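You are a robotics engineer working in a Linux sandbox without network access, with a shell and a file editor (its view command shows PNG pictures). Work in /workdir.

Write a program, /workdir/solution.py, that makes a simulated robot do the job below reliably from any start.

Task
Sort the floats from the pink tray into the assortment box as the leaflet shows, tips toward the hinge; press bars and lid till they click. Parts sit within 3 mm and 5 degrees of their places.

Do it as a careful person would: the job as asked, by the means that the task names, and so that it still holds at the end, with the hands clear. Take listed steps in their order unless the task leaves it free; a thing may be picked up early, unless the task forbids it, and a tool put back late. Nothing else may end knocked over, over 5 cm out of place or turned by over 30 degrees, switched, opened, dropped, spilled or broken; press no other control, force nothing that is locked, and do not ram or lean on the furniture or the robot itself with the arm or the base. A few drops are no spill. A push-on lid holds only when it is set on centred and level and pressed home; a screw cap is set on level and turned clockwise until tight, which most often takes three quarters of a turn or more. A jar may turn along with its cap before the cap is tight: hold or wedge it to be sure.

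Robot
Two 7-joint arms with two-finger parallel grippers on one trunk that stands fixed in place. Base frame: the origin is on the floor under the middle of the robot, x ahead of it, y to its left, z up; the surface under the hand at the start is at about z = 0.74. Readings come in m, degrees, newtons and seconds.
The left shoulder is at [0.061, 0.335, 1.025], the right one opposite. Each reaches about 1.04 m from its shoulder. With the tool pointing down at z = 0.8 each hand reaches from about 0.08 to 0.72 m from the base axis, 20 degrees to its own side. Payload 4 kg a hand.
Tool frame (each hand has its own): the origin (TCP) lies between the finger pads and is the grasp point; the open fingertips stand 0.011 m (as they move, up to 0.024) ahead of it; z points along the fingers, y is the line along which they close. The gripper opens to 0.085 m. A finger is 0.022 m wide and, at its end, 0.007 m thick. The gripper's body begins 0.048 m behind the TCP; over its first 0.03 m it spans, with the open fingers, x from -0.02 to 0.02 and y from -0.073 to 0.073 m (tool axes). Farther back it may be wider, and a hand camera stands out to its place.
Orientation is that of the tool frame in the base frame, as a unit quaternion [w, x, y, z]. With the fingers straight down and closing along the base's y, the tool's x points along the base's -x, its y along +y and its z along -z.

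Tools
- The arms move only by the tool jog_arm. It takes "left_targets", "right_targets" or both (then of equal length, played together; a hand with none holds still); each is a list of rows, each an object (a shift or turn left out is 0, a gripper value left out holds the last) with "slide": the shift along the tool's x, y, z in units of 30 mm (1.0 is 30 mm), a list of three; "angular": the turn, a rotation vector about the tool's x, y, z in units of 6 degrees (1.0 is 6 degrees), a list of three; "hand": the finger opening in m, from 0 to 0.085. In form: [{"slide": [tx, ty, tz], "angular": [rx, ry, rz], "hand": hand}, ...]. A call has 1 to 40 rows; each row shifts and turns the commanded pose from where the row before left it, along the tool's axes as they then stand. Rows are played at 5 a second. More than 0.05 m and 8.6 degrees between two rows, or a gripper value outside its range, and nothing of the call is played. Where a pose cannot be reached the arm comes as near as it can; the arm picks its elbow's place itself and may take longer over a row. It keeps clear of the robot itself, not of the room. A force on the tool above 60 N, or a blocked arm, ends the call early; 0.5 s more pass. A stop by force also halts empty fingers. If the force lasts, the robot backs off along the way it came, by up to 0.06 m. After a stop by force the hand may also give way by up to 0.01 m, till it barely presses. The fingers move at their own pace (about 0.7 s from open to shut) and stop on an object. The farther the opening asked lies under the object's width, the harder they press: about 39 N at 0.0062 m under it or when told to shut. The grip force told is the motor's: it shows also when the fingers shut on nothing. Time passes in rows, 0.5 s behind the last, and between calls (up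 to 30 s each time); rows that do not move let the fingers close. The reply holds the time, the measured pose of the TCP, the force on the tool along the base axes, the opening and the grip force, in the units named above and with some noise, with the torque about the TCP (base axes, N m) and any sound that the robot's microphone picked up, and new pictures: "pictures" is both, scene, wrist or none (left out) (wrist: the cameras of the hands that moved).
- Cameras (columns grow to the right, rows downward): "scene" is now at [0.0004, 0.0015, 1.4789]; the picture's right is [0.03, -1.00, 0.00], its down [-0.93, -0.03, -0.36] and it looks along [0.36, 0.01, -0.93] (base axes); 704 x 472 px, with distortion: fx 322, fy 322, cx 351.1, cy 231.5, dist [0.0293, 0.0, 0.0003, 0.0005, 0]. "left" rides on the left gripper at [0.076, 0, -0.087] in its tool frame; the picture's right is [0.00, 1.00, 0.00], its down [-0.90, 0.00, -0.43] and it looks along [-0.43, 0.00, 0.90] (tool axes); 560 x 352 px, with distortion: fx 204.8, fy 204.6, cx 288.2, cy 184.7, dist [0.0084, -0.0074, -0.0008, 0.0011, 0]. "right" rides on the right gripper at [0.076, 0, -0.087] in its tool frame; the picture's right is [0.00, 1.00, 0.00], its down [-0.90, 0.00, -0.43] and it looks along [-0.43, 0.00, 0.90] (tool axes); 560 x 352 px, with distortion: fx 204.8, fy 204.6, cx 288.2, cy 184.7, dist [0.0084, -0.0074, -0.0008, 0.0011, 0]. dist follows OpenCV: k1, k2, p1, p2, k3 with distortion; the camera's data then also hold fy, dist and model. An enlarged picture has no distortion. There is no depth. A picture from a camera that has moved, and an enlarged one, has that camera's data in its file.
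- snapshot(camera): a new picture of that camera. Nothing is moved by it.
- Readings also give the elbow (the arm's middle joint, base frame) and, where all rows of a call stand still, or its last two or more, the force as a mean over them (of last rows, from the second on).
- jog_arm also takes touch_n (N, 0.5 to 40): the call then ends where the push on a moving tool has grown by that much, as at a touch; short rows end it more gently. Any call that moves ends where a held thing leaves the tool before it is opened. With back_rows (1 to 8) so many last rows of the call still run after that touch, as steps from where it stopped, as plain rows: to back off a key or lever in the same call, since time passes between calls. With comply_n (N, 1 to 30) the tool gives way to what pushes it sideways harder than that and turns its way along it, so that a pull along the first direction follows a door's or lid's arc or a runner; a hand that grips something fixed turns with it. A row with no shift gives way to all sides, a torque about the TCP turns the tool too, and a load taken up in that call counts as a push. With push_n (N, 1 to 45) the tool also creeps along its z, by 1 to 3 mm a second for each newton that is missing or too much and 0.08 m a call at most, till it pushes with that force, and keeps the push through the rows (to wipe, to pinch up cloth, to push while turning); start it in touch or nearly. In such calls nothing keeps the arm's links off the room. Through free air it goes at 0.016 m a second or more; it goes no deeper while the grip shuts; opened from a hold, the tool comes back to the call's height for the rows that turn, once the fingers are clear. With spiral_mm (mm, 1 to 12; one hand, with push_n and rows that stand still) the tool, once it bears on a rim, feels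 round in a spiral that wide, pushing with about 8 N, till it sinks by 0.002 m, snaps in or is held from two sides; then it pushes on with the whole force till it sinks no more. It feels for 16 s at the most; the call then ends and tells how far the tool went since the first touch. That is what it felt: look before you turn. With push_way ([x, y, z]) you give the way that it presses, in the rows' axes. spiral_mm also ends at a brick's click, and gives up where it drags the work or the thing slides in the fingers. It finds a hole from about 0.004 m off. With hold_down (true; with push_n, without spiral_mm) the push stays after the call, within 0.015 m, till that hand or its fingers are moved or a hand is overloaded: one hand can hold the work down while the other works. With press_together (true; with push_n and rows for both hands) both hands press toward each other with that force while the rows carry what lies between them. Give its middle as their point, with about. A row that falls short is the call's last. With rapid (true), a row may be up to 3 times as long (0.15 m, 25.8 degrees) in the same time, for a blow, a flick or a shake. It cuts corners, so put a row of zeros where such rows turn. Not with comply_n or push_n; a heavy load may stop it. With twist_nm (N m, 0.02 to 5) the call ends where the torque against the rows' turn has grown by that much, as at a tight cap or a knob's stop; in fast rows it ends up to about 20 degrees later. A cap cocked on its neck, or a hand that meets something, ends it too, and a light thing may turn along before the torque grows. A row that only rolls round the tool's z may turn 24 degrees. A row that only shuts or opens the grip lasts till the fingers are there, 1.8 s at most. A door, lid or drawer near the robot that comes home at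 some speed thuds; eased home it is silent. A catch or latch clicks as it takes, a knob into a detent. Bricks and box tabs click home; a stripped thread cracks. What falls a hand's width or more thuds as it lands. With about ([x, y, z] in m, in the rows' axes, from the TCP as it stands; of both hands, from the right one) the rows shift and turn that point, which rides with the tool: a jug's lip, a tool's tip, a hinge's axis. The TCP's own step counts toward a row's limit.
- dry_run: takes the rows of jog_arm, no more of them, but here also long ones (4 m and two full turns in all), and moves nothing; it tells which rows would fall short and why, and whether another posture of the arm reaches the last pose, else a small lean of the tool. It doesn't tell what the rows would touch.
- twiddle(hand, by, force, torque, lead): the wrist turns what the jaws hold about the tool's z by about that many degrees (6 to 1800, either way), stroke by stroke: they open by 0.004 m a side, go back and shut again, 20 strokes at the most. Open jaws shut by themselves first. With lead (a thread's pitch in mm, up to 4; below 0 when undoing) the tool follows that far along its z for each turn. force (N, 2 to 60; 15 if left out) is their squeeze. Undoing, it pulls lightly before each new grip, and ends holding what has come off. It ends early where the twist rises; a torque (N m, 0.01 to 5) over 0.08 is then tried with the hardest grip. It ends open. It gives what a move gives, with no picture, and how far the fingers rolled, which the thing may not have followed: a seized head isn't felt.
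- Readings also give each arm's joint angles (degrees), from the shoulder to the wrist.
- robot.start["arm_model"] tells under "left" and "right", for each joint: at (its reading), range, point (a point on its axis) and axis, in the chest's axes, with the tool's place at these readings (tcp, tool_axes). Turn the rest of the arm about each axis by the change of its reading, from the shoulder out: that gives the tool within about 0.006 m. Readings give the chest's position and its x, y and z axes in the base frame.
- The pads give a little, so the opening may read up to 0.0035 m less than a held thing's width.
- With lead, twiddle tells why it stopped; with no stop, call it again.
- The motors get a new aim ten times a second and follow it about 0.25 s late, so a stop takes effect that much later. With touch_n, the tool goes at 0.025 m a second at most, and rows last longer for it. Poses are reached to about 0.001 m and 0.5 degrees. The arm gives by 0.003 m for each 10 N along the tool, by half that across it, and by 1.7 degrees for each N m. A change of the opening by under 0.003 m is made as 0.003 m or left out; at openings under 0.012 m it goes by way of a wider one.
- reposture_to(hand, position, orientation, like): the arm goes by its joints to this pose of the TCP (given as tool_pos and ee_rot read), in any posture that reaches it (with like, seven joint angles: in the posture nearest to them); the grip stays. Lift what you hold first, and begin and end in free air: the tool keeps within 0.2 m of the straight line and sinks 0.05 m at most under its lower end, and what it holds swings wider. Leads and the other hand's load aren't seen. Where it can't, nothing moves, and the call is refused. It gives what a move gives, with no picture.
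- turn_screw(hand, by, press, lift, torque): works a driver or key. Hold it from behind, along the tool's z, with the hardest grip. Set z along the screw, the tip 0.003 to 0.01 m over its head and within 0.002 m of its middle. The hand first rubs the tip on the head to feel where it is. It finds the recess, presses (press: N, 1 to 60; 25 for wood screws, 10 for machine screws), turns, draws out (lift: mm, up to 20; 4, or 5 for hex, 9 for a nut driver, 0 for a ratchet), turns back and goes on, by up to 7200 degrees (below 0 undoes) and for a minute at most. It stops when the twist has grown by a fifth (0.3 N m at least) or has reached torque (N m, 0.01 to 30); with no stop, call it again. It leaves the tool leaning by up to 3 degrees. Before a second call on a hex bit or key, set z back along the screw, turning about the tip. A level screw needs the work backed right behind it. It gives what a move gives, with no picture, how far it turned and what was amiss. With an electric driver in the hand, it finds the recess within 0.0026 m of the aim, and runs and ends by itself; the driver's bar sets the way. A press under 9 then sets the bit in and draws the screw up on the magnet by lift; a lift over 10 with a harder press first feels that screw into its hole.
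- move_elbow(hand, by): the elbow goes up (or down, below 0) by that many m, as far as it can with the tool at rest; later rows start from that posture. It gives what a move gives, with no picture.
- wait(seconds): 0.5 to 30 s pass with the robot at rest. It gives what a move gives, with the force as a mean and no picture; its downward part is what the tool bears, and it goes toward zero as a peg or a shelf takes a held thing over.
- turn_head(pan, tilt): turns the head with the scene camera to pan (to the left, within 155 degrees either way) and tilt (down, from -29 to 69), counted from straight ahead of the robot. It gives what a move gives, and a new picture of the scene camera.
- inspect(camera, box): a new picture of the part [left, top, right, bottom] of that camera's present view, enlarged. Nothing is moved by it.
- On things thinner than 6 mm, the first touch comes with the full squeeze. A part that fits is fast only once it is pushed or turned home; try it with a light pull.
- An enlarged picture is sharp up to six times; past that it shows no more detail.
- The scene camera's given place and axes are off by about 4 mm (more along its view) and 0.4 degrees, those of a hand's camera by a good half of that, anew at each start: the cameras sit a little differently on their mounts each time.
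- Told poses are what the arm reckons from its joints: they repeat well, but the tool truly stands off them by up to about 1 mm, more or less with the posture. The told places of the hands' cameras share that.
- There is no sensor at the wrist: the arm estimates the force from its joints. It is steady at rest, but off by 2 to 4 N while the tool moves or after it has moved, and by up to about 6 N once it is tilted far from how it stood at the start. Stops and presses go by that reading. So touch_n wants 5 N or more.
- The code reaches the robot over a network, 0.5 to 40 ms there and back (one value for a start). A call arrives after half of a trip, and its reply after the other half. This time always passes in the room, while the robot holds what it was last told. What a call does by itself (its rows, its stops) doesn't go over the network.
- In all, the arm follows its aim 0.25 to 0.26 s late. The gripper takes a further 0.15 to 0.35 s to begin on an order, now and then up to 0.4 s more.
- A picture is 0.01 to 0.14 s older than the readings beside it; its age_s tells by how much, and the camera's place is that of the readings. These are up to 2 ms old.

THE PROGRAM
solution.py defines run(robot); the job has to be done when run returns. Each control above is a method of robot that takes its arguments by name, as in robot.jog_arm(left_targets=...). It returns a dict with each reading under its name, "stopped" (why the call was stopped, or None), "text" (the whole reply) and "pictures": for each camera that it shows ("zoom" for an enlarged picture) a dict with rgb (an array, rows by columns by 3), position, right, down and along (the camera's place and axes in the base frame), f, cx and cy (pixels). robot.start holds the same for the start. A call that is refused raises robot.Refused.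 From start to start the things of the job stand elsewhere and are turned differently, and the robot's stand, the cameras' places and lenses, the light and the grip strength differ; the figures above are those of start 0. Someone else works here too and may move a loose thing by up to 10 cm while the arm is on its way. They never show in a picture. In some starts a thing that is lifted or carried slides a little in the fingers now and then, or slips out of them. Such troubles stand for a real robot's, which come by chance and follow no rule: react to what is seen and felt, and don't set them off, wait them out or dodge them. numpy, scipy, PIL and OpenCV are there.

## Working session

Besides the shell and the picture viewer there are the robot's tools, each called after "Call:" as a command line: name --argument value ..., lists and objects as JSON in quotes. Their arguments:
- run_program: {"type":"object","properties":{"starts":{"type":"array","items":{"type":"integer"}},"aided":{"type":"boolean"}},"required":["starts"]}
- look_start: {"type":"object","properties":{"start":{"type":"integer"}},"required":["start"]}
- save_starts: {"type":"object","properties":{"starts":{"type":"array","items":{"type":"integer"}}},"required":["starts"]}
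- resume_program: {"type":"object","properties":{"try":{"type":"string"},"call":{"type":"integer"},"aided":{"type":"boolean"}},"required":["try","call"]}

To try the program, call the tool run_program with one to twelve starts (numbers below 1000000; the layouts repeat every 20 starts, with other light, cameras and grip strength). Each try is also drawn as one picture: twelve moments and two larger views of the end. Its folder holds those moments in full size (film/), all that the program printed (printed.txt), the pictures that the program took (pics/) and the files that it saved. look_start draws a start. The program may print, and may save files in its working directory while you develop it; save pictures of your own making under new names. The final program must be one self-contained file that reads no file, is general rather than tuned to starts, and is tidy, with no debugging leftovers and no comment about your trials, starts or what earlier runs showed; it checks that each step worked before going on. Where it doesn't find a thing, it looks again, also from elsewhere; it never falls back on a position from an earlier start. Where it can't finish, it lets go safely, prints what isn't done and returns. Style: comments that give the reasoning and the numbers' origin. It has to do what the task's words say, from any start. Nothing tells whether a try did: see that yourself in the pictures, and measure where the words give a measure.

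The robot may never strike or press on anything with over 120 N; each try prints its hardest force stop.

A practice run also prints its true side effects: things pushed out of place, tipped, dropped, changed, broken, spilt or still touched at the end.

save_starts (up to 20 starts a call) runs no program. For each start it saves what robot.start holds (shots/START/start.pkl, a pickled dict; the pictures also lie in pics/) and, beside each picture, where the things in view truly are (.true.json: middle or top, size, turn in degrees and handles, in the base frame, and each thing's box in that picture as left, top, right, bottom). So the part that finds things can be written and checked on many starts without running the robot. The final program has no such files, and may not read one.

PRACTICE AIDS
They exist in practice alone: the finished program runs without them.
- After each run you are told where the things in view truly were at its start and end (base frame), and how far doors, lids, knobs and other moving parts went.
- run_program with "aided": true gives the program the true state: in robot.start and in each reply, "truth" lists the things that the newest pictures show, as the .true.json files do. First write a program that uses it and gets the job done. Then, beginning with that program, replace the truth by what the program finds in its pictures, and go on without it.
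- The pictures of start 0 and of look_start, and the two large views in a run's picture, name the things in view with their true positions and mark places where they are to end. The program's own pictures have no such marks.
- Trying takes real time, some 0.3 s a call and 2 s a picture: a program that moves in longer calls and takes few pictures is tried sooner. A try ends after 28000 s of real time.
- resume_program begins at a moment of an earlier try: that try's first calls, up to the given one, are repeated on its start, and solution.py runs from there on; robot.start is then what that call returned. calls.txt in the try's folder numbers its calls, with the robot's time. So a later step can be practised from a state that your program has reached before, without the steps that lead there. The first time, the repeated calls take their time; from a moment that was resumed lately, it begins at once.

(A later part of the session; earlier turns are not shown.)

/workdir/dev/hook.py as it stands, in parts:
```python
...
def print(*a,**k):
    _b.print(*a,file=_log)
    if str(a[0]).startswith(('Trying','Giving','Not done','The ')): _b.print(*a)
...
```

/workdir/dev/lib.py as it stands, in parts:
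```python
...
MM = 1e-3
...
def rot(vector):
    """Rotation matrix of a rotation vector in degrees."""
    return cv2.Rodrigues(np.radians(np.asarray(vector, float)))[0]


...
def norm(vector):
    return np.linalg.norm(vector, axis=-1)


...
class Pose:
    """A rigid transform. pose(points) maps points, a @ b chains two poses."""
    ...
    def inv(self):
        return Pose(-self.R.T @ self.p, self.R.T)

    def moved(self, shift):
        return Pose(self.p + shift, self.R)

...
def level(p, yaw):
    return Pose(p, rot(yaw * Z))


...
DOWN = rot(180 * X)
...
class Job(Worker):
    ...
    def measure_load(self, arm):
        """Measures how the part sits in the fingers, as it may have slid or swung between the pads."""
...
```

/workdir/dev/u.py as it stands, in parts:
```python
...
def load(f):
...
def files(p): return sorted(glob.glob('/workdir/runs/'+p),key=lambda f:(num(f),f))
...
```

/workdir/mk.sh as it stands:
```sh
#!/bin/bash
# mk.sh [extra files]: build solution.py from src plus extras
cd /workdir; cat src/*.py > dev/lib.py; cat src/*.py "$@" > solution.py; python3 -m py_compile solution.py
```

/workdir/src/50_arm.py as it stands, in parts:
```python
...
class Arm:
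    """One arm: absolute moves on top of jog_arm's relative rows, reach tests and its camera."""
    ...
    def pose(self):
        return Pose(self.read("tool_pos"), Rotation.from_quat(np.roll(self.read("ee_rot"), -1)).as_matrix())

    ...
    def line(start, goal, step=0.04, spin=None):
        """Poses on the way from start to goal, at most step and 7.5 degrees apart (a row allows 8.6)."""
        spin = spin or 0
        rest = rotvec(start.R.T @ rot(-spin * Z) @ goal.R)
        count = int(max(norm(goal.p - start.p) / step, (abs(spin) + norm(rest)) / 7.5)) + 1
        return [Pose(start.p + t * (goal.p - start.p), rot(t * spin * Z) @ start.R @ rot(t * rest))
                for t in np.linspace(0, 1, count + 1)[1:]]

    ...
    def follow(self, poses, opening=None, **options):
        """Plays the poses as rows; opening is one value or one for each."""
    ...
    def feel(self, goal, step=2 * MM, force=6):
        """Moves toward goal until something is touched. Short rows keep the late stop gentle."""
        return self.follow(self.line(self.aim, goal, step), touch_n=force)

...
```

View /workdir/pics/a.png

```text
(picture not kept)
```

```bash
cd /workdir/dev && cat > sl.py <<'E'
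from u import *
for d in sorted(glob.glob('/workdir/runs/%s_*'%sys.argv[1])):
    out=[]
    for f in files(d.split('/')[-1]+'/*measure_load.pkl'):
        v=pickle.load(open(f,'rb')); tool=Pose(*v['tool'][1:]); held=Pose(*v['held'][1:])
        c=[q for q in v['truth'] if v['part'] in q['name']]
        if not c: continue
        q=min(c,key=lambda q:norm(q['centre']-(tool@held).p)); e=tool.inv()(q['centre'])-held.p
        if norm(e)>.04: continue
        out.append('%s:%s(%.0f %.0f t%d)'%(f.split('/')[-1][1:4],v['part'][:2],e[0]/MM,e[2]/MM,q['tilt']))
    print(d[-8:],*out)
E
python3 sl.py 019; cd ..; grep -n -B1 "left the tool" runs/019_*/log.txt | cut -c1-170 | sed 's/ j \[[^]]*\]//; s/runs.019_//;s/log.txt//'
```

```text
9_start0 010:lo(0 0 t0) 014:sh(0 2 t1) 020:wo(-0 -0 t4) 025:wo(-0 0 t4) 030:wo(0 0 t4) 035:pi(1 -1 t1) 040:pi(1 0 t0) 045:pi(1 0 t1) 050:li(0 0 t4) 055:li(1 -0 t4) 060:li(1 -1 t4) 065:or(0 -0 t7) 070:or(1 0 t7) 075:or(-1 -0 t7) 091:ke(1 1 t0)
9_start1 010:lo(-1 -0 t0)
_start10 014:lo(-1 -1 t0) 018:sh(1 -1 t0) 042:wo(1 0 t4)
_start11 011:lo(-1 1 t0) 015:sh(-0 1 t1) 020:wo(-1 0 t4) 025:wo(0 -0 t4) 030:wo(-0 1 t4) 035:pi(-1 0 t1) 040:pi(1 -0 t0) 048:pi(1 -0 t1) 054:li(1 1 t4) 059:li(1 -0 t4) 064:li(0 -1 t4) 069:li(1 -0 t4) 074:or(-0 0 t90) 079:or(-1 0 t91) 084:or(-0 1 t90) 095:ke(-0 0 t1)
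_start14 011:lo(-0 -1 t0) 015:sh(0 -0 t0) 021:wo(1 0 t4) 026:wo(1 1 t4) 031:wo(1 -0 t4) 036:pi(1 -0 t1) 041:pi(1 0 t1) 046:pi(1 0 t1) 051:li(0 1 t4) 056:li(2 0 t4) 061:li(2 1 t4) 066:or(0 1 t7) 071:or(1 0 t46) 076:or(1 0 t45) 094:ke(-0 -0 t0)
_start15 010:lo(0 1 t0) 014:sh(0 -0 t0) 024:wo(0 -1 t4) 029:wo(1 -1 t4) 034:wo(-0 -1 t4) 039:pi(2 0 t1) 044:pi(1 -0 t1) 049:pi(1 1 t0) 054:li(1 -0 t4) 059:li(1 -0 t4) 064:li(1 0 t4) 069:or(1 0 t45) 074:or(1 1 t45) 079:or(0 -0 t45)
9_start2 010:lo(-0 0 t0) 014:sh(1 -1 t0) 016:sh(-3 -6 t10) 018:sh(-2 -6 t11) 020:sh(-2 -6 t11) 022:sh(-2 -7 t11) 024:sh(-2 -6 t11) 026:sh(-2 -6 t11) 028:sh(-2 -6 t11)
9_start7 010:lo(-0 -0 t0) 014:sh(-0 0 t0) 019:wo(1 -1 t4) 024:wo(-1 1 t4) 029:wo(1 1 t4) 034:pi(1 -0 t0) 039:pi(1 1 t1) 044:pi(1 1 t1) 049:li(-1 1 t4) 054:li(0 1 t4) 059:li(0 -0 t4) 064:or(0 1 t7) 069:or(-0 2 t7) 076:or(-1 0 t6) 092:or(-0 -0 t6)
start1/-89-   jog#45 r 1  t69 [ 496.6 -187.2  827.5] y-179 w2.6 g37 F [-2.   0.3 -1.3]  
start1/:90:   jog#46 r 8  t70 [474.2 -28.9 826.8] y-174 w0.0 g34 F [-1.  -0.6 -1.5] stopped in row 5 (right hand): the held thing left
--
start7/-1006-   jog#571 r 12 {'touch_n': 6} t932 [ 662.8 -330.2  769.9] y94 w23.9 g0 F [ 3.9 -0.6  1.7]  
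start7/:1007:   jog#572 r 1  t934 [ 663.5 -330.2  774.9] y94 w0.0 g27 F [ 2.6  0.4 -0.1] stopped in row 1 (right hand): the held thing lef
--
start7/-1009-   jog#574 r 5  t936 [ 649.9 -331.4  807.4] y94 w4.1 g0 F [1.8 0.3 0.1]  
start7/:1010:Trying again: the right arm was stopped: stopped in row 1 (right hand): the held thing left the tool; the commanded pose is now the measured 
```

```bash
cd /workdir && cat > dev/t1.py <<'E'

def run(robot):
    np.set_printoptions(suppress=True,precision=2,linewidth=200)
    a=Arm(robot,'right'); rng=np.random.default_rng(1)
    T=lambda x,y,z,w: level((x,y,z),w)@Pose(R=DOWN)
    def e(g): return (a.pose.p-g.p)[:2]/MM
    for mode in ('plain','wait','zig','half'):
        out=[]
        for i in range(7):
            g=T(.42+.1*rng.random(),.05*rng.random(),.90,100+40*rng.random())
            a.follow(a.line(a.aim,T(.45,-.15,.91,150))); a.follow(a.line(a.aim,g.moved((*rng.normal(0,.0007,2),.011))))
            a.follow([g.moved(.011*Z)]); a.feel(g,.004); o=list(e(g))
            if mode=='wait': a.follow([g]*5)
            if mode=='zig': a.follow([g.moved(r*MM*rot(k*90*Z)[:,0]) for k,r in enumerate(np.linspace(1.5,0,13))])
            if mode=='half':
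                for _ in range(3):
                    if norm(e(g))>.3: a.follow([a.aim.moved((*(-.5*e(g)*MM),0))]*2)
            o+=list(e(g)); a.feel(a.aim.moved(-.008*Z),.0015); o+=list(e(g)); a.feel(a.aim.moved(-.013*Z),.0015); o+=list(e(g)); out.append(o)
        out=np.array(out); print(mode,'mean',out.mean(0),'rms',np.sqrt((out**2).mean(0)),'max',np.abs(out).max(0))
    for by in (-.05,.2,-.05,.2,-.05,.2):
        a.reply=robot.move_elbow(hand='right',by=by); s=e(a.aim); a.follow(a.line(a.aim,a.aim.moved(.01*Z*np.sign(by)),.002)); print(s,e(a.aim),a.reply['stopped'])
E
./mk.sh dev/t1.py
```

```text
(no output)
```

Call:
run_program --starts '[2]' --aided true

```text
start 2: the program ran to its end; ended at 349 s after 211 calls; force stops 0; side effects: none; picture: runs/020_start2/film.png
truly, at the start (base frame, m): assortment box middle [0.472, 0.11, 0.757], turned 9.0 degrees; big wooden float middle [0.573, 0.283, 0.751], turned -7.0 degrees; big wooden float middle [0.573, 0.393, 0.751], turned 13.0 degrees; big wooden float middle [0.4, 0.283, 0.751], turned -169.0 degrees; big pink float middle [0.573, 0.338, 0.75], turned 170.0 degrees; big pink float middle [0.573, 0.448, 0.75], turned -7.0 degrees; big pink float middle [0.401, 0.338, 0.75], turned 7.0 degrees; big lime float middle [0.487, 0.448, 0.751], turned 177.0 degrees; big lime float middle [0.402, 0.393, 0.751], turned 178.0 degrees; big lime float middle [0.4, 0.448, 0.751], turned -16.0 degrees; big orange float middle [0.485, 0.393, 0.753], turned -3.0 degrees; big orange float middle [0.485, 0.283, 0.753], turned -13.0 degrees; big orange float middle [0.485, 0.337, 0.753], turned 14.0 degrees; long divider middle [0.472, -0.095, 0.761], turned 0.0 degrees; short divider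 middle [0.472, -0.135, 0.761], turned 0.0 degrees; keeper bar middle [0.418, -0.394, 0.746], turned 83.0 degrees
truly, at the end (base frame, m): assortment box middle [0.472, 0.11, 0.757], turned 9.0 degrees; big wooden float middle [0.573, 0.283, 0.751], turned -7.0 degrees; big wooden float middle [0.573, 0.393, 0.751], turned 13.0 degrees; big wooden float middle [0.4, 0.283, 0.751], turned -169.0 degrees; big pink float middle [0.573, 0.338, 0.75], turned 170.0 degrees; big pink float middle [0.573, 0.448, 0.75], turned -7.0 degrees; big pink float middle [0.401, 0.338, 0.75], turned 7.0 degrees; big lime float middle [0.487, 0.448, 0.751], turned 177.0 degrees; big lime float middle [0.402, 0.393, 0.751], turned 178.0 degrees; big lime float middle [0.4, 0.448, 0.751], turned -16.0 degrees; big orange float middle [0.485, 0.393, 0.753], turned -3.0 degrees; big orange float middle [0.485, 0.283, 0.753], turned -13.0 degrees; big orange float middle [0.485, 0.337, 0.753], turned 14.0 degrees; long divider middle [0.472, -0.095, 0.761], turned 0.0 degrees; short divider middle [0.472, -0.135, 0.761], turned 0.0 degrees; keeper bar middle [0.418, -0.394, 0.746], turned 83.0 degrees
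plain mean [ 0.21 -0.88  0.21 -0.88  0.33 -0.65  0.11 -0.82] rms [0.42 1.01 0.42 1.01 0.45 0.9  0.24 0.88] max [0.62 1.6  0.62 1.6  0.82 1.6  0.42 1.26]
wait mean [-0.65  0.17 -0.52  0.22 -0.34  0.34 -0.35  0.3 ] rms [0.83 0.74 0.73 0.79 0.71 0.59 0.64 0.56] max [1.02 1.43 0.92 1.43 1.12 0.83 1.01 0.84]
zig mean [-0.33  0.05 -0.56 -0.17 -0.31 -0.01 -0.39  0.06] rms [0.36 0.37 0.59 0.42 0.4  0.25 0.47 0.24] max [0.52 0.66 0.75 0.56 0.65 0.56 0.65 0.56]
half mean [ 0.14  0.13 -0.02  0.08 -0.1   0.17  0.1   0.2 ] rms [0.66 0.51 0.45 0.25 0.45 0.32 0.39 0.3 ] max [1.13 1.01 0.88 0.41 0.7  0.52 0.63 0.48]
[0.7  0.54] [0.6  0.84] None
[0.6  1.14] [1.3  0.54] None
[0.5  0.44] [0.6  0.64] None
[0.7  1.14] [1.   0.64] None
[0.8  0.34] [0.2  0.44] None
[0.7  0.64] [0.8  0.44] None
```

```bash
cd /workdir && cat > dev/t1.py <<'E'

def run(robot):
    np.set_printoptions(suppress=True,precision=1,linewidth=200)
    Arm.rebase=lambda s:print('would rebase',(s.pose.p-s.aim.p)/MM)
    a=Arm(robot,'right'); rng=np.random.default_rng(1)
    T=lambda x,y,z,w: level((x,y,z),w)@Pose(R=DOWN)
    def e(g): return (a.pose.p-g.p)[:2]/MM
    for mode in ('plain','zig'):
        for i in range(6):
            g=T(.42+.1*rng.random(),.05*rng.random(),.90,100+40*rng.random())
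            a.follow(a.line(a.aim,T(.45,-.15,.91,150))); o=[e(a.aim)]; a.follow(a.line(a.aim,g.moved((*rng.normal(0,.0007,2),.011)))); o+=[e(a.aim)]
            a.follow([g.moved(.011*Z)]);  o+=[e(g)]; a.feel(g,.004); o+=[e(g)]
            if mode=='zig': a.follow([g.moved(r*MM*rot(k*90*Z)[:,0]) for k,r in enumerate(np.linspace(1.5,0,13))])
            o+=[e(g)]; a.feel(a.aim.moved(-.008*Z),.0015); o+=[e(g)]; a.feel(a.aim.moved(-.013*Z),.0015); o+=[e(g)]; print(mode,*o)
E
./mk.sh dev/t1.py
```

```text
(no output)
```

Call:
run_program --starts '[2]' --aided true

```text
start 2: the program ran to its end; ended at 137 s after 78 calls; force stops 0; side effects: none; picture: runs/021_start2/film.png
truly, at the start (base frame, m): assortment box middle [0.472, 0.11, 0.757], turned 9.0 degrees; big wooden float middle [0.573, 0.283, 0.751], turned -7.0 degrees; big wooden float middle [0.573, 0.393, 0.751], turned 13.0 degrees; big wooden float middle [0.4, 0.283, 0.751], turned -169.0 degrees; big pink float middle [0.573, 0.338, 0.75], turned 170.0 degrees; big pink float middle [0.573, 0.448, 0.75], turned -7.0 degrees; big pink float middle [0.401, 0.338, 0.75], turned 7.0 degrees; big lime float middle [0.487, 0.448, 0.751], turned 177.0 degrees; big lime float middle [0.402, 0.393, 0.751], turned 178.0 degrees; big lime float middle [0.4, 0.448, 0.751], turned -16.0 degrees; big orange float middle [0.485, 0.393, 0.753], turned -3.0 degrees; big orange float middle [0.485, 0.283, 0.753], turned -13.0 degrees; big orange float middle [0.485, 0.337, 0.753], turned 14.0 degrees; long divider middle [0.472, -0.095, 0.761], turned 0.0 degrees; short divider middle [0.472, -0.135, 0.761], turned 0.0 degrees; keeper bar middle [0.418, -0.394, 0.746], turned 83.0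 degrees
truly, at the end (base frame, m): assortment box middle [0.472, 0.11, 0.757], turned 9.0 degrees; big wooden float middle [0.573, 0.283, 0.751], turned -7.0 degrees; big wooden float middle [0.573, 0.393, 0.751], turned 13.0 degrees; big wooden float middle [0.4, 0.283, 0.751], turned -169.0 degrees; big pink float middle [0.573, 0.338, 0.75], turned 170.0 degrees; big pink float middle [0.573, 0.448, 0.75], turned -7.0 degrees; big pink float middle [0.401, 0.338, 0.75], turned 7.0 degrees; big lime float middle [0.487, 0.448, 0.751], turned 177.0 degrees; big lime float middle [0.402, 0.393, 0.751], turned 178.0 degrees; big lime float middle [0.4, 0.448, 0.751], turned -16.0 degrees; big orange float middle [0.485, 0.393, 0.753], turned -3.0 degrees; big orange float middle [0.485, 0.283, 0.753], turned -13.0 degrees; big orange float middle [0.485, 0.337, 0.753], turned 14.0 degrees; long divider middle [0.472, -0.095, 0.761], turned 0.0 degrees; short divider middle [0.472, -0.135, 0.761], turned 0.0 degrees; keeper bar middle [0.418, -0.394, 0.746], turned 83.0 degrees
plain [0.5 0.8] [-0.8  1. ] [ 0.4 -0. ] [-0.5 -0.1] [-0.5 -0.1] [-0.1 -0. ] [ 0.3 -0.5]
plain [-0.5  0.4] [ 0.6 -0.9] [ 0.1 -1.3] [ 0.4 -0.9] [ 0.4 -0.9] [0.5 0. ] [ 0.1 -0.7]
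plain [-0.6 -0.7] [-0.4  0.4] [-0.3 -0.4] [-0.1 -0.4] [-0.1 -0.4] [-0.1 -0.1] [-0.3 -0.4]
plain [ 0.1 -0. ] [-0.  -1.3] [-0.6 -0.3] [ 0.1 -0.3] [ 0.1 -0.3] [ 0.5 -0.5] [ 0.1 -0.5]
plain [ 0.  -1.1] [-0.7 -0.6] [-0.2 -1. ] [-0.  -0.4] [-0.  -0.4] [-0.  -0.4] [-0. -0.]
plain [-0.5 -0.3] [ 0.8 -0.6] [ 0.3 -0.6] [ 0.3 -0.4] [ 0.3 -0.4] [-0.3 -0.8] [-0.1 -0.4]
zig [-0.3 -1. ] [ 0.4 -0. ] [ 0.3 -0.1] [ 0.  -0.2] [ 0.7 -0.8] [ 0.2 -0.7] [ 0.6 -1. ]
would rebase [ 0.5 -1.4  5.2]
would rebase [ 0.6 -0.3  5. ]
zig [ 1.1 -0. ] [ 0.5 -1.4] [ 0.6 -1. ] [ 0.8 -0.3] [ 0. -1.] [ 0.5 -0.5] [ 0.6 -0.3]
would rebase [-0.4 -1.   5.2]
would rebase [ 0.1 -0.2  5.1]
would rebase [ 0.4 -0.5  5.2]
would rebase [ 0.5 -0.2  5.3]
zig [-0.4 -1. ] [-0.1 -0.2] [ 0.1 -0.2] [ 0. -0.] [ 0.4 -0.1] [ 0.4 -0.5] [ 0.5 -0.2]
would rebase [ 0.7 -0.2  6.3]
would rebase [ 0.6 -0.1  6.3]
would rebase [ 1.1 -0.6  5.8]
would rebase [ 0.5 -0.2  5.5]
would rebase [ 0.7 -0.5  5.7]
would rebase [ 0.5 -0.7  6. ]
would rebase [ 0.3 -0.6  6.5]
zig [ 0.7 -0.2] [ 0.6 -0.1] [ 1.1 -0.6] [ 0.5 -0.2] [ 0.7 -0.5] [ 0.5 -0.7] [ 0.3 -0.6]
would rebase [-0.4 -1.1  6.9]
would rebase [0.  0.  6.3]
would rebase [-0.2 -0.9  6.6]
would rebase [-0.2 -0.5  6.1]
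would rebase [ 0.8 -0.3  6.3]
would rebase [ 0.5 -0.5  6.6]
would rebase [ 0.6 -0.4  7.2]
zig [-0.4 -1.1] [0. 0.] [-0.2 -0.9] [-0.2 -0.5] [ 0.8 -0.3] [ 0.5 -0.5] [ 0.6 -0.4]
would rebase [ 0.4 -1.4  7.4]
would rebase [-0.1  0.4  7.1]
would rebase [ 0.1 -0.4  7.2]
would rebase [ 0.3 -0.1  7.4]
would rebase [ 0.3 -0.4  7.3]
would rebase [0.4 0.3 7.6]
would rebase [ 0.9 -0.3  7.5]
zig [ 0.4 -1.4] [-0.1  0.4] [ 0.1 -0.4] [ 0.3 -0.1] [ 0.3 -0.4] [0.4 0.3] [ 0.9 -0.3]
```

```bash
cd /workdir && ls && wc -l src/*.py && cat mk.sh && cat src/10_geometry.py src/20_view.py
```

```text
__pycache__
dev
e.py
ed.py
lg.sh
mk.sh
mont.py
old
pics
runs
shots
solution.py
src
start0
   86 src/10_geometry.py
   48 src/20_view.py
  127 src/30_fit.py
   59 src/35_colour.py
  215 src/40_parts.py
   84 src/45_box.py
  206 src/50_arm.py
  113 src/55_grasp.py
  539 src/60_job.py
 1477 total
#!/bin/bash
# mk.sh [extra files]: build solution.py from src plus extras
cd /workdir; cat src/*.py > dev/lib.py; cat src/*.py "$@" > solution.py; python3 -m py_compile solution.py
from collections import Counter, namedtuple
from functools import partial
from itertools import product

import cv2
import numpy as np
from scipy.ndimage import gaussian_filter1d
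from scipy.spatial.transform import Rotation

MM = 1e-3
X, Y, Z = np.eye(3)
TABLE = 0.74


# ---------------------------------------------------------------- poses

def rot(vector):
    """Rotation matrix of a rotation vector in degrees."""
    return cv2.Rodrigues(np.radians(np.asarray(vector, float)))[0]


def rotvec(matrix):
    return Rotation.from_matrix(matrix).as_rotvec(degrees=True)


def wrap(angle, period=360):
    return (angle + period / 2) % period - period / 2


def heading(vector):
    return np.degrees(np.arctan2(vector[1], vector[0]))


def norm(vector):
    return np.linalg.norm(vector, axis=-1)


def unit(vector):
    return vector / norm(vector)[..., None]


class Pose:
    """A rigid transform. pose(points) maps points, a @ b chains two poses."""

    def __init__(self, p=(0, 0, 0), R=np.eye(3)):
        self.p, self.R = np.array(p, float), np.array(R, float)

    def __call__(self, points):
        return np.asarray(points) @ self.R.T + self.p

    def __matmul__(self, other):
        return Pose(self(other.p), self.R @ other.R)

    def inv(self):
        return Pose(-self.R.T @ self.p, self.R.T)

    def moved(self, shift):
        return Pose(self.p + shift, self.R)

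    def at_height(self, z):
        return self.moved((z - self.p[2]) * Z)

    def turned(self, vector):
        """Turned about its own axes by a rotation vector in degrees."""
        return Pose(self.p, self.R @ rot(vector))

    def unrolled(self):
        """Turned about its x until its y is level."""
        across = unit(np.cross(Z, self.R[:, 0]))
        return Pose(self.p, np.c_[self.R[:, 0], across, np.cross(self.R[:, 0], across)])

    def backed(self, distance):
        """A tool pose drawn back along the fingers."""
        return self.moved(-distance * self.R[:, 2])

    @property
    def yaw(self):
        return heading(self.R[:, 0])


def level(p, yaw):
    return Pose(p, rot(yaw * Z))


# Fingers down, the tool's x (the camera's side) along the x of the parent frame.
DOWN = rot(180 * X)


# ---------------------------------------------------------------- pictures

class View:
    """A picture with the pose and lens of its camera."""

    def __init__(self, picture):
        u, _, v = np.linalg.svd(np.array([picture[k] for k in ("right", "down", "along")], float).T)
        self.pose = Pose(picture["position"], u @ v)
        self.rgb = np.asarray(picture["rgb"], np.float32)
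        self.focal = np.array([picture["f"], picture.get("fy", picture["f"])])
        self.centre = np.array([picture["cx"], picture["cy"]]) - 0.5  # told from a pixel's corner
        self.size = np.array(self.rgb.shape[1::-1])

    def project(self, points, pose=None):
        """Pixels of base-frame points. Only enlarged pictures are measured: they have no distortion."""
        q = (pose or self.pose).inv()(points)
        return q[..., :2] / np.maximum(q[..., 2:], MM) * self.focal + self.centre

    def shows(self, points):
        pixels = self.project(points)
        return ((pixels > 1) & (pixels < self.size - 2)).all(-1)

    def sample(self, points):
        """Colours where a grid of points appears; black outside the picture."""
        return self.at(self.project(points))

    def at(self, pixels):
        return cv2.remap(self.rgb, np.clip(pixels, -9, 9999).astype(np.float32), None, cv2.INTER_LINEAR)

    def window(self, points, pose):
        """The part of the picture that holds these points with the camera at pose."""
        pixels = self.project(points, pose)
        low = np.clip(pixels.min(0) - 3, 0, self.size - 40)
        high = np.clip(pixels.max(0) + 3, low + 40, self.size)
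        return [int(v) for v in (*low, *high)]


def corners(half_x, half_y, heights=(0,)):
    return np.array([(i * half_x, j * half_y, z) for z in heights for i, j in ((-1, -1), (1, -1), (1, 1), (-1, 1))])


def wall(outline, heights):
    """Points 4 mm apart round a closed outline, repeated at each of the heights above it."""
    ring = [np.linspace(a, b, int(norm(b - a) / (4 * MM)) + 1, endpoint=False)
            for a, b in zip(outline, np.roll(outline, -1, 0))]
    return np.concatenate([np.concatenate(ring) + z * Z for z in heights])
```

```bash
cd /workdir && cat src/50_arm.py src/55_grasp.py
```

```text
# ---------------------------------------------------------------- arms

class Trouble(Exception):
    """A step went wrong in a way that a fresh look and another attempt may mend."""


WIDE = 0.085
HOVER = 0.035  # fingertips this far above a part on the table clear the box's rim
# The hand camera's nominal place in the tool frame.
MOUNT = Pose(np.array([75.75, 0, -87]) * MM, rot([-19.99, -19.99, 88.36]))


class Arm:
    """One arm: absolute moves on top of jog_arm's relative rows, reach tests and its camera."""

    def __init__(self, robot, side):
        self.robot, self.side, self.reply = robot, side, robot.start
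        model = robot.start["arm_model"][side]
        chest = Pose(robot.start["chest position"], np.array(robot.start["chest axes"]).T)
        self.zero, self.limits = np.array(model["at"]), np.array(model["range"])
        self.pivots, self.axes = chest(model["point"]), np.array(model["axis"]) @ chest.R.T
        self.home = chest @ Pose(model["tcp"], np.array(model["tool_axes"]).T)
        self.lens = View(robot.start["pictures"][side])
        self.mount, self.heard = MOUNT, ""
        self.aim = self.pose  # the commanded pose, from which rows count
        # The part in the fingers, its pose in the tool frame, and the tool's pose when it was taken.
        self.part = self.held = self.origin = None
        # Parked out to its side, the arm is clear of the scene camera's view and of the other arm. Nearer to
        # the shoulder the upper arm would stand upright, where it is free to swivel into odd postures.
        self.sign = 1 if side == "left" else -1
        self.parking = level((0.4, self.sign * 0.55, 1.06), -self.sign * 120) @ Pose(R=DOWN)

    def read(self, name):
        return np.array(self.reply[f"{self.side}_{name}"], float)

    @property
    def pose(self):
        return Pose(self.read("tool_pos"), Rotation.from_quat(np.roll(self.read("ee_rot"), -1)).as_matrix())

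    @property
    def joints(self):
        return self.read("joint angles")

    @property
    def width(self):
        return float(self.read("width"))

    @property
    def clicked(self):
        return "click" in self.heard or "snap" in self.heard

    def forward(self, joints):
        """Tool pose and Jacobian at these joint readings."""
        link, pivots, axes = Pose(), [], []
        for pivot, axis, turn in zip(self.pivots, self.axes, joints - self.zero):
            pivots.append(link(pivot))
            axes.append(link.R @ axis)
            R = rot(axis * turn)
            link = link @ Pose(pivot - R @ pivot, R)
        tool = link @ self.home
        return tool, np.vstack([np.cross(axes, tool.p - np.array(pivots)).T, np.array(axes).T])

    def posture(self, pose):
        """Joint angles that reach pose with the elbow straight up (third joint at 0), or None."""
        wrist = pose(self.home.inv()(self.pivots[5]))
        joints = np.array([heading(wrist - self.pivots[0]) * self.axes[0, 2], 40, 0, 80, 0, 60, 0.])
        tool, jacobian = self.forward(joints)
        turn = tool.R.T @ pose.R
        joints[6] = heading([turn[0, 0] + turn[1, 1], turn[1, 0] - turn[0, 1]]) * (jacobian[3:, 6] @ tool.R[:, 2])
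        for _ in range(30):
            tool, jacobian = self.forward(joints)
            error = np.r_[pose.p - tool.p, np.radians(rotvec(pose.R @ tool.R.T))]
            if np.abs(error).max() < 0.5 * MM:
                return wrap(joints)
            jacobian[:, 2] = 0
            step = np.degrees(np.linalg.solve(jacobian.T @ jacobian + 1e-4 * np.eye(7), jacobian.T @ error))
            joints += step * min(1, 25 / np.abs(step).max())
        return None

    def reaches(self, *poses):
        """Whether all poses leave the joints 2 degrees to spare.

        The last joint is left out: a small swing of the elbow bridges the 10 degrees it lacks of a turn.
        """
        low, high = self.limits[:6].T
        return all(joints is not None and np.all((low + 2 < joints[:6]) & (joints[:6] < high - 2))
                   for joints in map(self.posture, poses))

    def spin_to(self, start, goal):
        """The turn about the vertical from start to goal that keeps the last joint off its stops."""
        turn = goal.R @ start.R.T
        short = heading([turn[0, 0] + turn[1, 1], turn[1, 0] - turn[0, 1]])
        here, there = self.posture(start), self.posture(goal)
        if there is None:
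            return short
        here = self.joints if here is None else here
        now = self.joints[6] + wrap(here[6] - self.joints[6])
        swing = (there[0] - here[0]) * self.axes[0, 2]
        sign = -np.sign(self.axes[6] @ self.home.R[:, 2])

        def cost(spin):
            guess = now + sign * (spin - swing)
            return max(abs(guess + wrap(there[6] - guess)), 182) + abs(spin) / 1000

        return min((short, short - 360, short + 360), key=cost)

    @staticmethod
    def line(start, goal, step=0.04, spin=None):
        """Poses on the way from start to goal, at most step and 7.5 degrees apart (a row allows 8.6)."""
        spin = spin or 0
        rest = rotvec(start.R.T @ rot(-spin * Z) @ goal.R)
        count = int(max(norm(goal.p - start.p) / step, (abs(spin) + norm(rest)) / 7.5)) + 1
        return [Pose(start.p + t * (goal.p - start.p), rot(t * spin * Z) @ start.R @ rot(t * rest))
                for t in np.linspace(0, 1, count + 1)[1:]]

    def rebase(self):
        """Counts further rows from the measured pose. A turn within the arm's own accuracy is ignored."""
        turned = norm(rotvec(self.aim.R.T @ self.pose.R)) > 0.7
        self.aim = self.pose if turned else Pose(self.pose.p, self.aim.R)

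    def jog(self, rows, **options):
        """Plays rows; returns whether a touch ended them. Any other stop, or a lost load, is trouble."""
        self.reply = self.robot.jog_arm(**{f"{self.side}_targets": rows}, **options)
        self.heard += str(self.reply.get("heard") or "")
        for row in rows:
            self.aim = self.aim @ Pose(np.multiply(row.get("slide", 0 * X), 0.03), rot(np.multiply(row.get("angular", 0 * X), 6)))
        if self.reply["stopped"] or norm(self.pose.p - self.aim.p) > 5 * MM:
            self.rebase()
        if self.part and self.width < self.part.squeeze + 0.7 * MM:
            part, self.part = self.part, None
            raise Trouble(f"the {part.name} is not between the fingers")
        if self.reply["stopped"] and "touch_n" not in options:
            raise Trouble(f"the {self.side} arm was stopped: {self.reply['stopped']}")
        return bool(self.reply["stopped"])

    def follow(self, poses, opening=None, **options):
        """Plays the poses as rows; opening is one value or one for each."""
        for first in range(0, len(poses), 40):
            way = [self.aim] + poses[first:first + 40]
            steps = [a.inv() @ b for a, b in zip(way, way[1:])]
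            rows = [{"slide": (s.p / 0.03).tolist(), "angular": (rotvec(s.R) / 6).tolist()} for s in steps]
            if opening is not None:
                for row, value in zip(rows, np.broadcast_to(opening, len(poses))[first:]):
                    row["hand"] = float(value)
            if self.jog(rows, **options):
                return True
        return False

    def settle(self, goal, within=1.5 * MM):
        """Makes up for what is missing to goal, as when joints stick or the arm was sprung by a push."""
        for _ in range(3):
            if norm(self.pose.p - goal.p) > within:
                self.rebase()
                self.follow(self.line(self.aim, goal) + [goal])
        if norm(self.pose.p - goal.p) > 2.5 * MM:
            raise Trouble(f"the {self.side} arm does not reach {goal.p.round(2)}")

    def move(self, goal, step=0.04):
        self.follow(self.line(self.aim, goal, step))
        self.settle(goal)

    def feel(self, goal, step=2 * MM, force=6):
        """Moves toward goal until something is touched. Short rows keep the late stop gentle."""
        return self.follow(self.line(self.aim, goal, step), touch_n=force)

    def raise_elbow(self):
        """The elbow drifts sideways as the hand turns; left alone, it takes the shoulder to its stop."""
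        if abs(self.joints[2]) > 30:
            self.reply = self.robot.move_elbow(hand=self.side, by=0.2)

    def grip(self, opening):
        self.jog([{"hand": float(opening)}])

    def take(self, part, pose):
        """Shuts the fingers on the part at pose; they draw it to their middle."""
        self.grip(part.squeeze)
        self.part, self.held, self.origin = part, self.pose.inv() @ pose, self.pose
        self.held.p[1], self.heard = 0, ""
        self.jog([{}])

    def let_go(self):
        """Opens just enough to free the load, so that the fingers stay off its neighbours, and draws back."""
        self.part = None
        self.grip(min(self.width + 4 * MM, WIDE))
        self.move(self.aim.backed(HOVER), 8 * MM)

    def look(self, points):
        """An enlarged picture of the points by this hand's camera; its tool is the tool's pose then."""
        window = self.lens.window(points, self.pose @ self.mount)
        view = View(self.robot.inspect(camera=self.side, box=window)["pictures"]["zoom"])
        # The picture's axes are told more finely than the tool's quaternion.
        view.tool = Pose(self.pose.p, view.pose.R @ MOUNT.R.T)
        view.pose = view.tool @ self.mount
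        return view

    def calibrate(self):
        """How well the wide open pads' outline (22 mm wide, 11 mm ahead) fits, and the camera's mount by it."""
        view = self.look(self.pose(corners(0.014, 0.056, (-0.03, 0.014))))
        edges = joined([segment(np.array(a) * MM + y * Y, np.array(b) * MM + y * Y, outward, 0.5 * MM)
                        for y in (-self.width / 2, self.width / 2)
                        for a, b, outward in (((-11, 0, -24), (-11, 0, 8), -X), ((-8, 0, 11), (8, 0, 11), Z))])
        seen, share = fit_outline([view], view.tool, lambda *_: [(edges, darkness)],
                                  (3, 3, 3, 0.3, 0.3, 0.3), (5, 3, 1.5, 0.7, 0.4))
        return share, seen.inv() @ view.pose


# ---------------------------------------------------------------- the hand's shape, and grasps

def fingertip(opening):
    """How far the fingertips stand ahead of the TCP; they swing back as they open."""
    return np.interp(opening, (0.025, 0.04, 0.06, 0.075, 0.085), (0.024, 0.0224, 0.019, 0.015, 0.011))


def pointing_at(spot, opening=0):
    """The tool pose that has its fingertips on spot, fingers against spot's z."""
    return spot @ Pose(fingertip(opening) * Z, DOWN)


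def clearance(tool, opening, points, load=None):
    """The least gaps from the points to the fingers (with the load's corners, if given) and to the rest.

    Each block (x from, to, |y| from, to, z of its front; mm) reaches back without end, so a pose that is
    clear can also be approached along the fingers.
    """
    w, tip = opening / 2 / MM, fingertip(opening) / MM
    fingers = [(-11, 11, w, w + 7.5, tip), (-7.5, 7.5, w, w + 13.5, tip - 7)]
    if load is not None:
        (x0, _, _), (x1, y1, z1) = load.min(0) / MM, load.max(0) / MM
        fingers.append((x0, x1, -y1, y1, z1))
    body = [(-19, 19, -99, w + 26, tip - 40), (-19, 19, -99, min(w + 45, 73), -35), (-20, 20, -99, 68, -50),
            (-42, 42, -99, 42, -75), (-56, 102, -99, 18, -76), (-45, 82, -99, 48, -132)]
    x, y, z = tool.inv()(points).T / MM
    y = np.abs(y)
    return [min(np.max([x0 - x, x - x1, y0 - y, y - y1, z - z1], 0).min(initial=99)
                for x0, x1, y0, y1, z1 in blocks) * MM for blocks in (fingers, body)]


# tool is the tool's pose in the part's frame. A grasp that isn't firm serves only to move a part into the open.
Grasp = namedtuple("Grasp", "tool opening firm cost")


def grasps(part):
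    """Ways to take the part; the upright ones at its best hold, with room beside the pads, cost least."""
    _, side, height = part.half
    for (rank, (along, turn)), roll, pitch, gap in product(enumerate(part.holds), (0, 6, -6, 14, -14, 24, -24),
                                                           (0, 12, -12, 28, -28, 45, -45), (6 * MM, 2.5 * MM)):
        axes = Pose(along * MM * X, rot(part.tilt * Y) @ rot(roll * X) @ rot(pitch * Y) @ rot(turn * Z) @ DOWN)
        # Leaning lowers a corner of a fingertip, which has to stay above what the part lies on.
        dip = np.abs(np.sin(np.radians([roll, pitch]))) @ (side + gap + 7 * MM, 10 * MM)
        depth = min(part.bite - height, height - 0.5 * MM - dip)
        firm = pitch == 0 and abs(roll) <= 6 if part in FLOATS else roll == 0 and abs(pitch) <= 12
        if depth > 2 * MM - height:
            cost = rank + abs(roll) / 2 + abs(pitch) / 3 + 3 * (gap < 6 * MM) + 15 * (not firm)
            yield Grasp(axes.backed(fingertip(2 * side) - depth), 2 * (side + gap), firm, cost)


# ---------------------------------------------------------------- what is where

class Bench:
    """All that has been seen on the table."""

    def __init__(self):
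        self.box = self.tray = None
        self.lid_open = True
        self.tall, self.loose, self.done = [], [], []

    def fixtures(self):
        """Points of the box, its lid and the parts in place."""
        if self.box is None:
            return np.zeros((0, 3))
        placed = [place.pose(place.part.surface) for place in self.done]
        return self.box(np.concatenate([BOX_POINTS] + [LID_POINTS] * self.lid_open + placed))

    def obstacles(self, but=None):
        loose = [thing.pose(thing.part.surface) for thing in self.loose if thing is not but]
        tray = [self.tray(wall(corners(*TRAY_HALF - inset), [0])) for inset in (0, 8 * MM) if self.tray]
        return np.concatenate([self.fixtures()] + self.tall + loose + tray)

    def ground(self, point):
        """The height of what lies under point."""
        if within(self.box, BOX_HALF, point):
            return FLOOR
        return TRAY_FLOOR if self.tray and within(self.tray, TRAY_HALF, point) else TABLE

    def note(self, things, centre, radius):
        """Takes in fresh sightings, which replace all older ones within radius; returns the loose ones."""
        def same(thing, part, pose):
            return thing.part.name == part.name and norm(thing.pose.p - pose.p) < 0.011

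        fresh = [thing for thing in things if thing.score > thing.part.sure
                 and not any(same(thing, place.part, self.box @ place.pose) for place in self.done)]
        self.loose = fresh + [old for old in self.loose if norm((old.pose.p - centre)[:2]) > radius
                              and not any(same(thing, old.part, old.pose) for thing in fresh)]
        return fresh

    def plan_grasp(self, arm, thing):
        """The cheapest grasp within reach, or None. A finger may graze a neighbour, at a cost."""
        points, options = self.obstacles(but=thing), []
        points = points[norm(points - thing.pose.p) < 0.2]
        for grasp in sorted(grasps(thing.part), key=lambda grasp: grasp.cost):
            if options and min(option.cost for option in options) <= grasp.cost:
                break
            tool = thing.pose @ grasp.tool
            fingers, body = clearance(tool, grasp.opening, points)
            cost = grasp.cost + 8 * max(0, 1 - fingers / MM)
            if body > 4 * MM and all(cost < option.cost for option in options) and arm.reaches(tool, tool.backed(HOVER)):
                options.append(grasp._replace(cost=cost))
        return options[-1] if options else None

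    def plan_seat(self, arm, place):
        """The held part's pose in the box: the way round that keeps the hand clear and shows it the labels."""
        def cost(seat):
            tool = self.box @ seat @ arm.held.inv()
            cramped = min(clearance(tool, arm.width + 4 * MM, self.fixtures())) < 0
            return norm((tool @ MOUNT).p - self.box(-0.04 * Y)) + cramped + 2 * (not arm.reaches(tool))

        return min((place.pose.turned(turn * Z) for turn in place.part.turns), key=cost)
```

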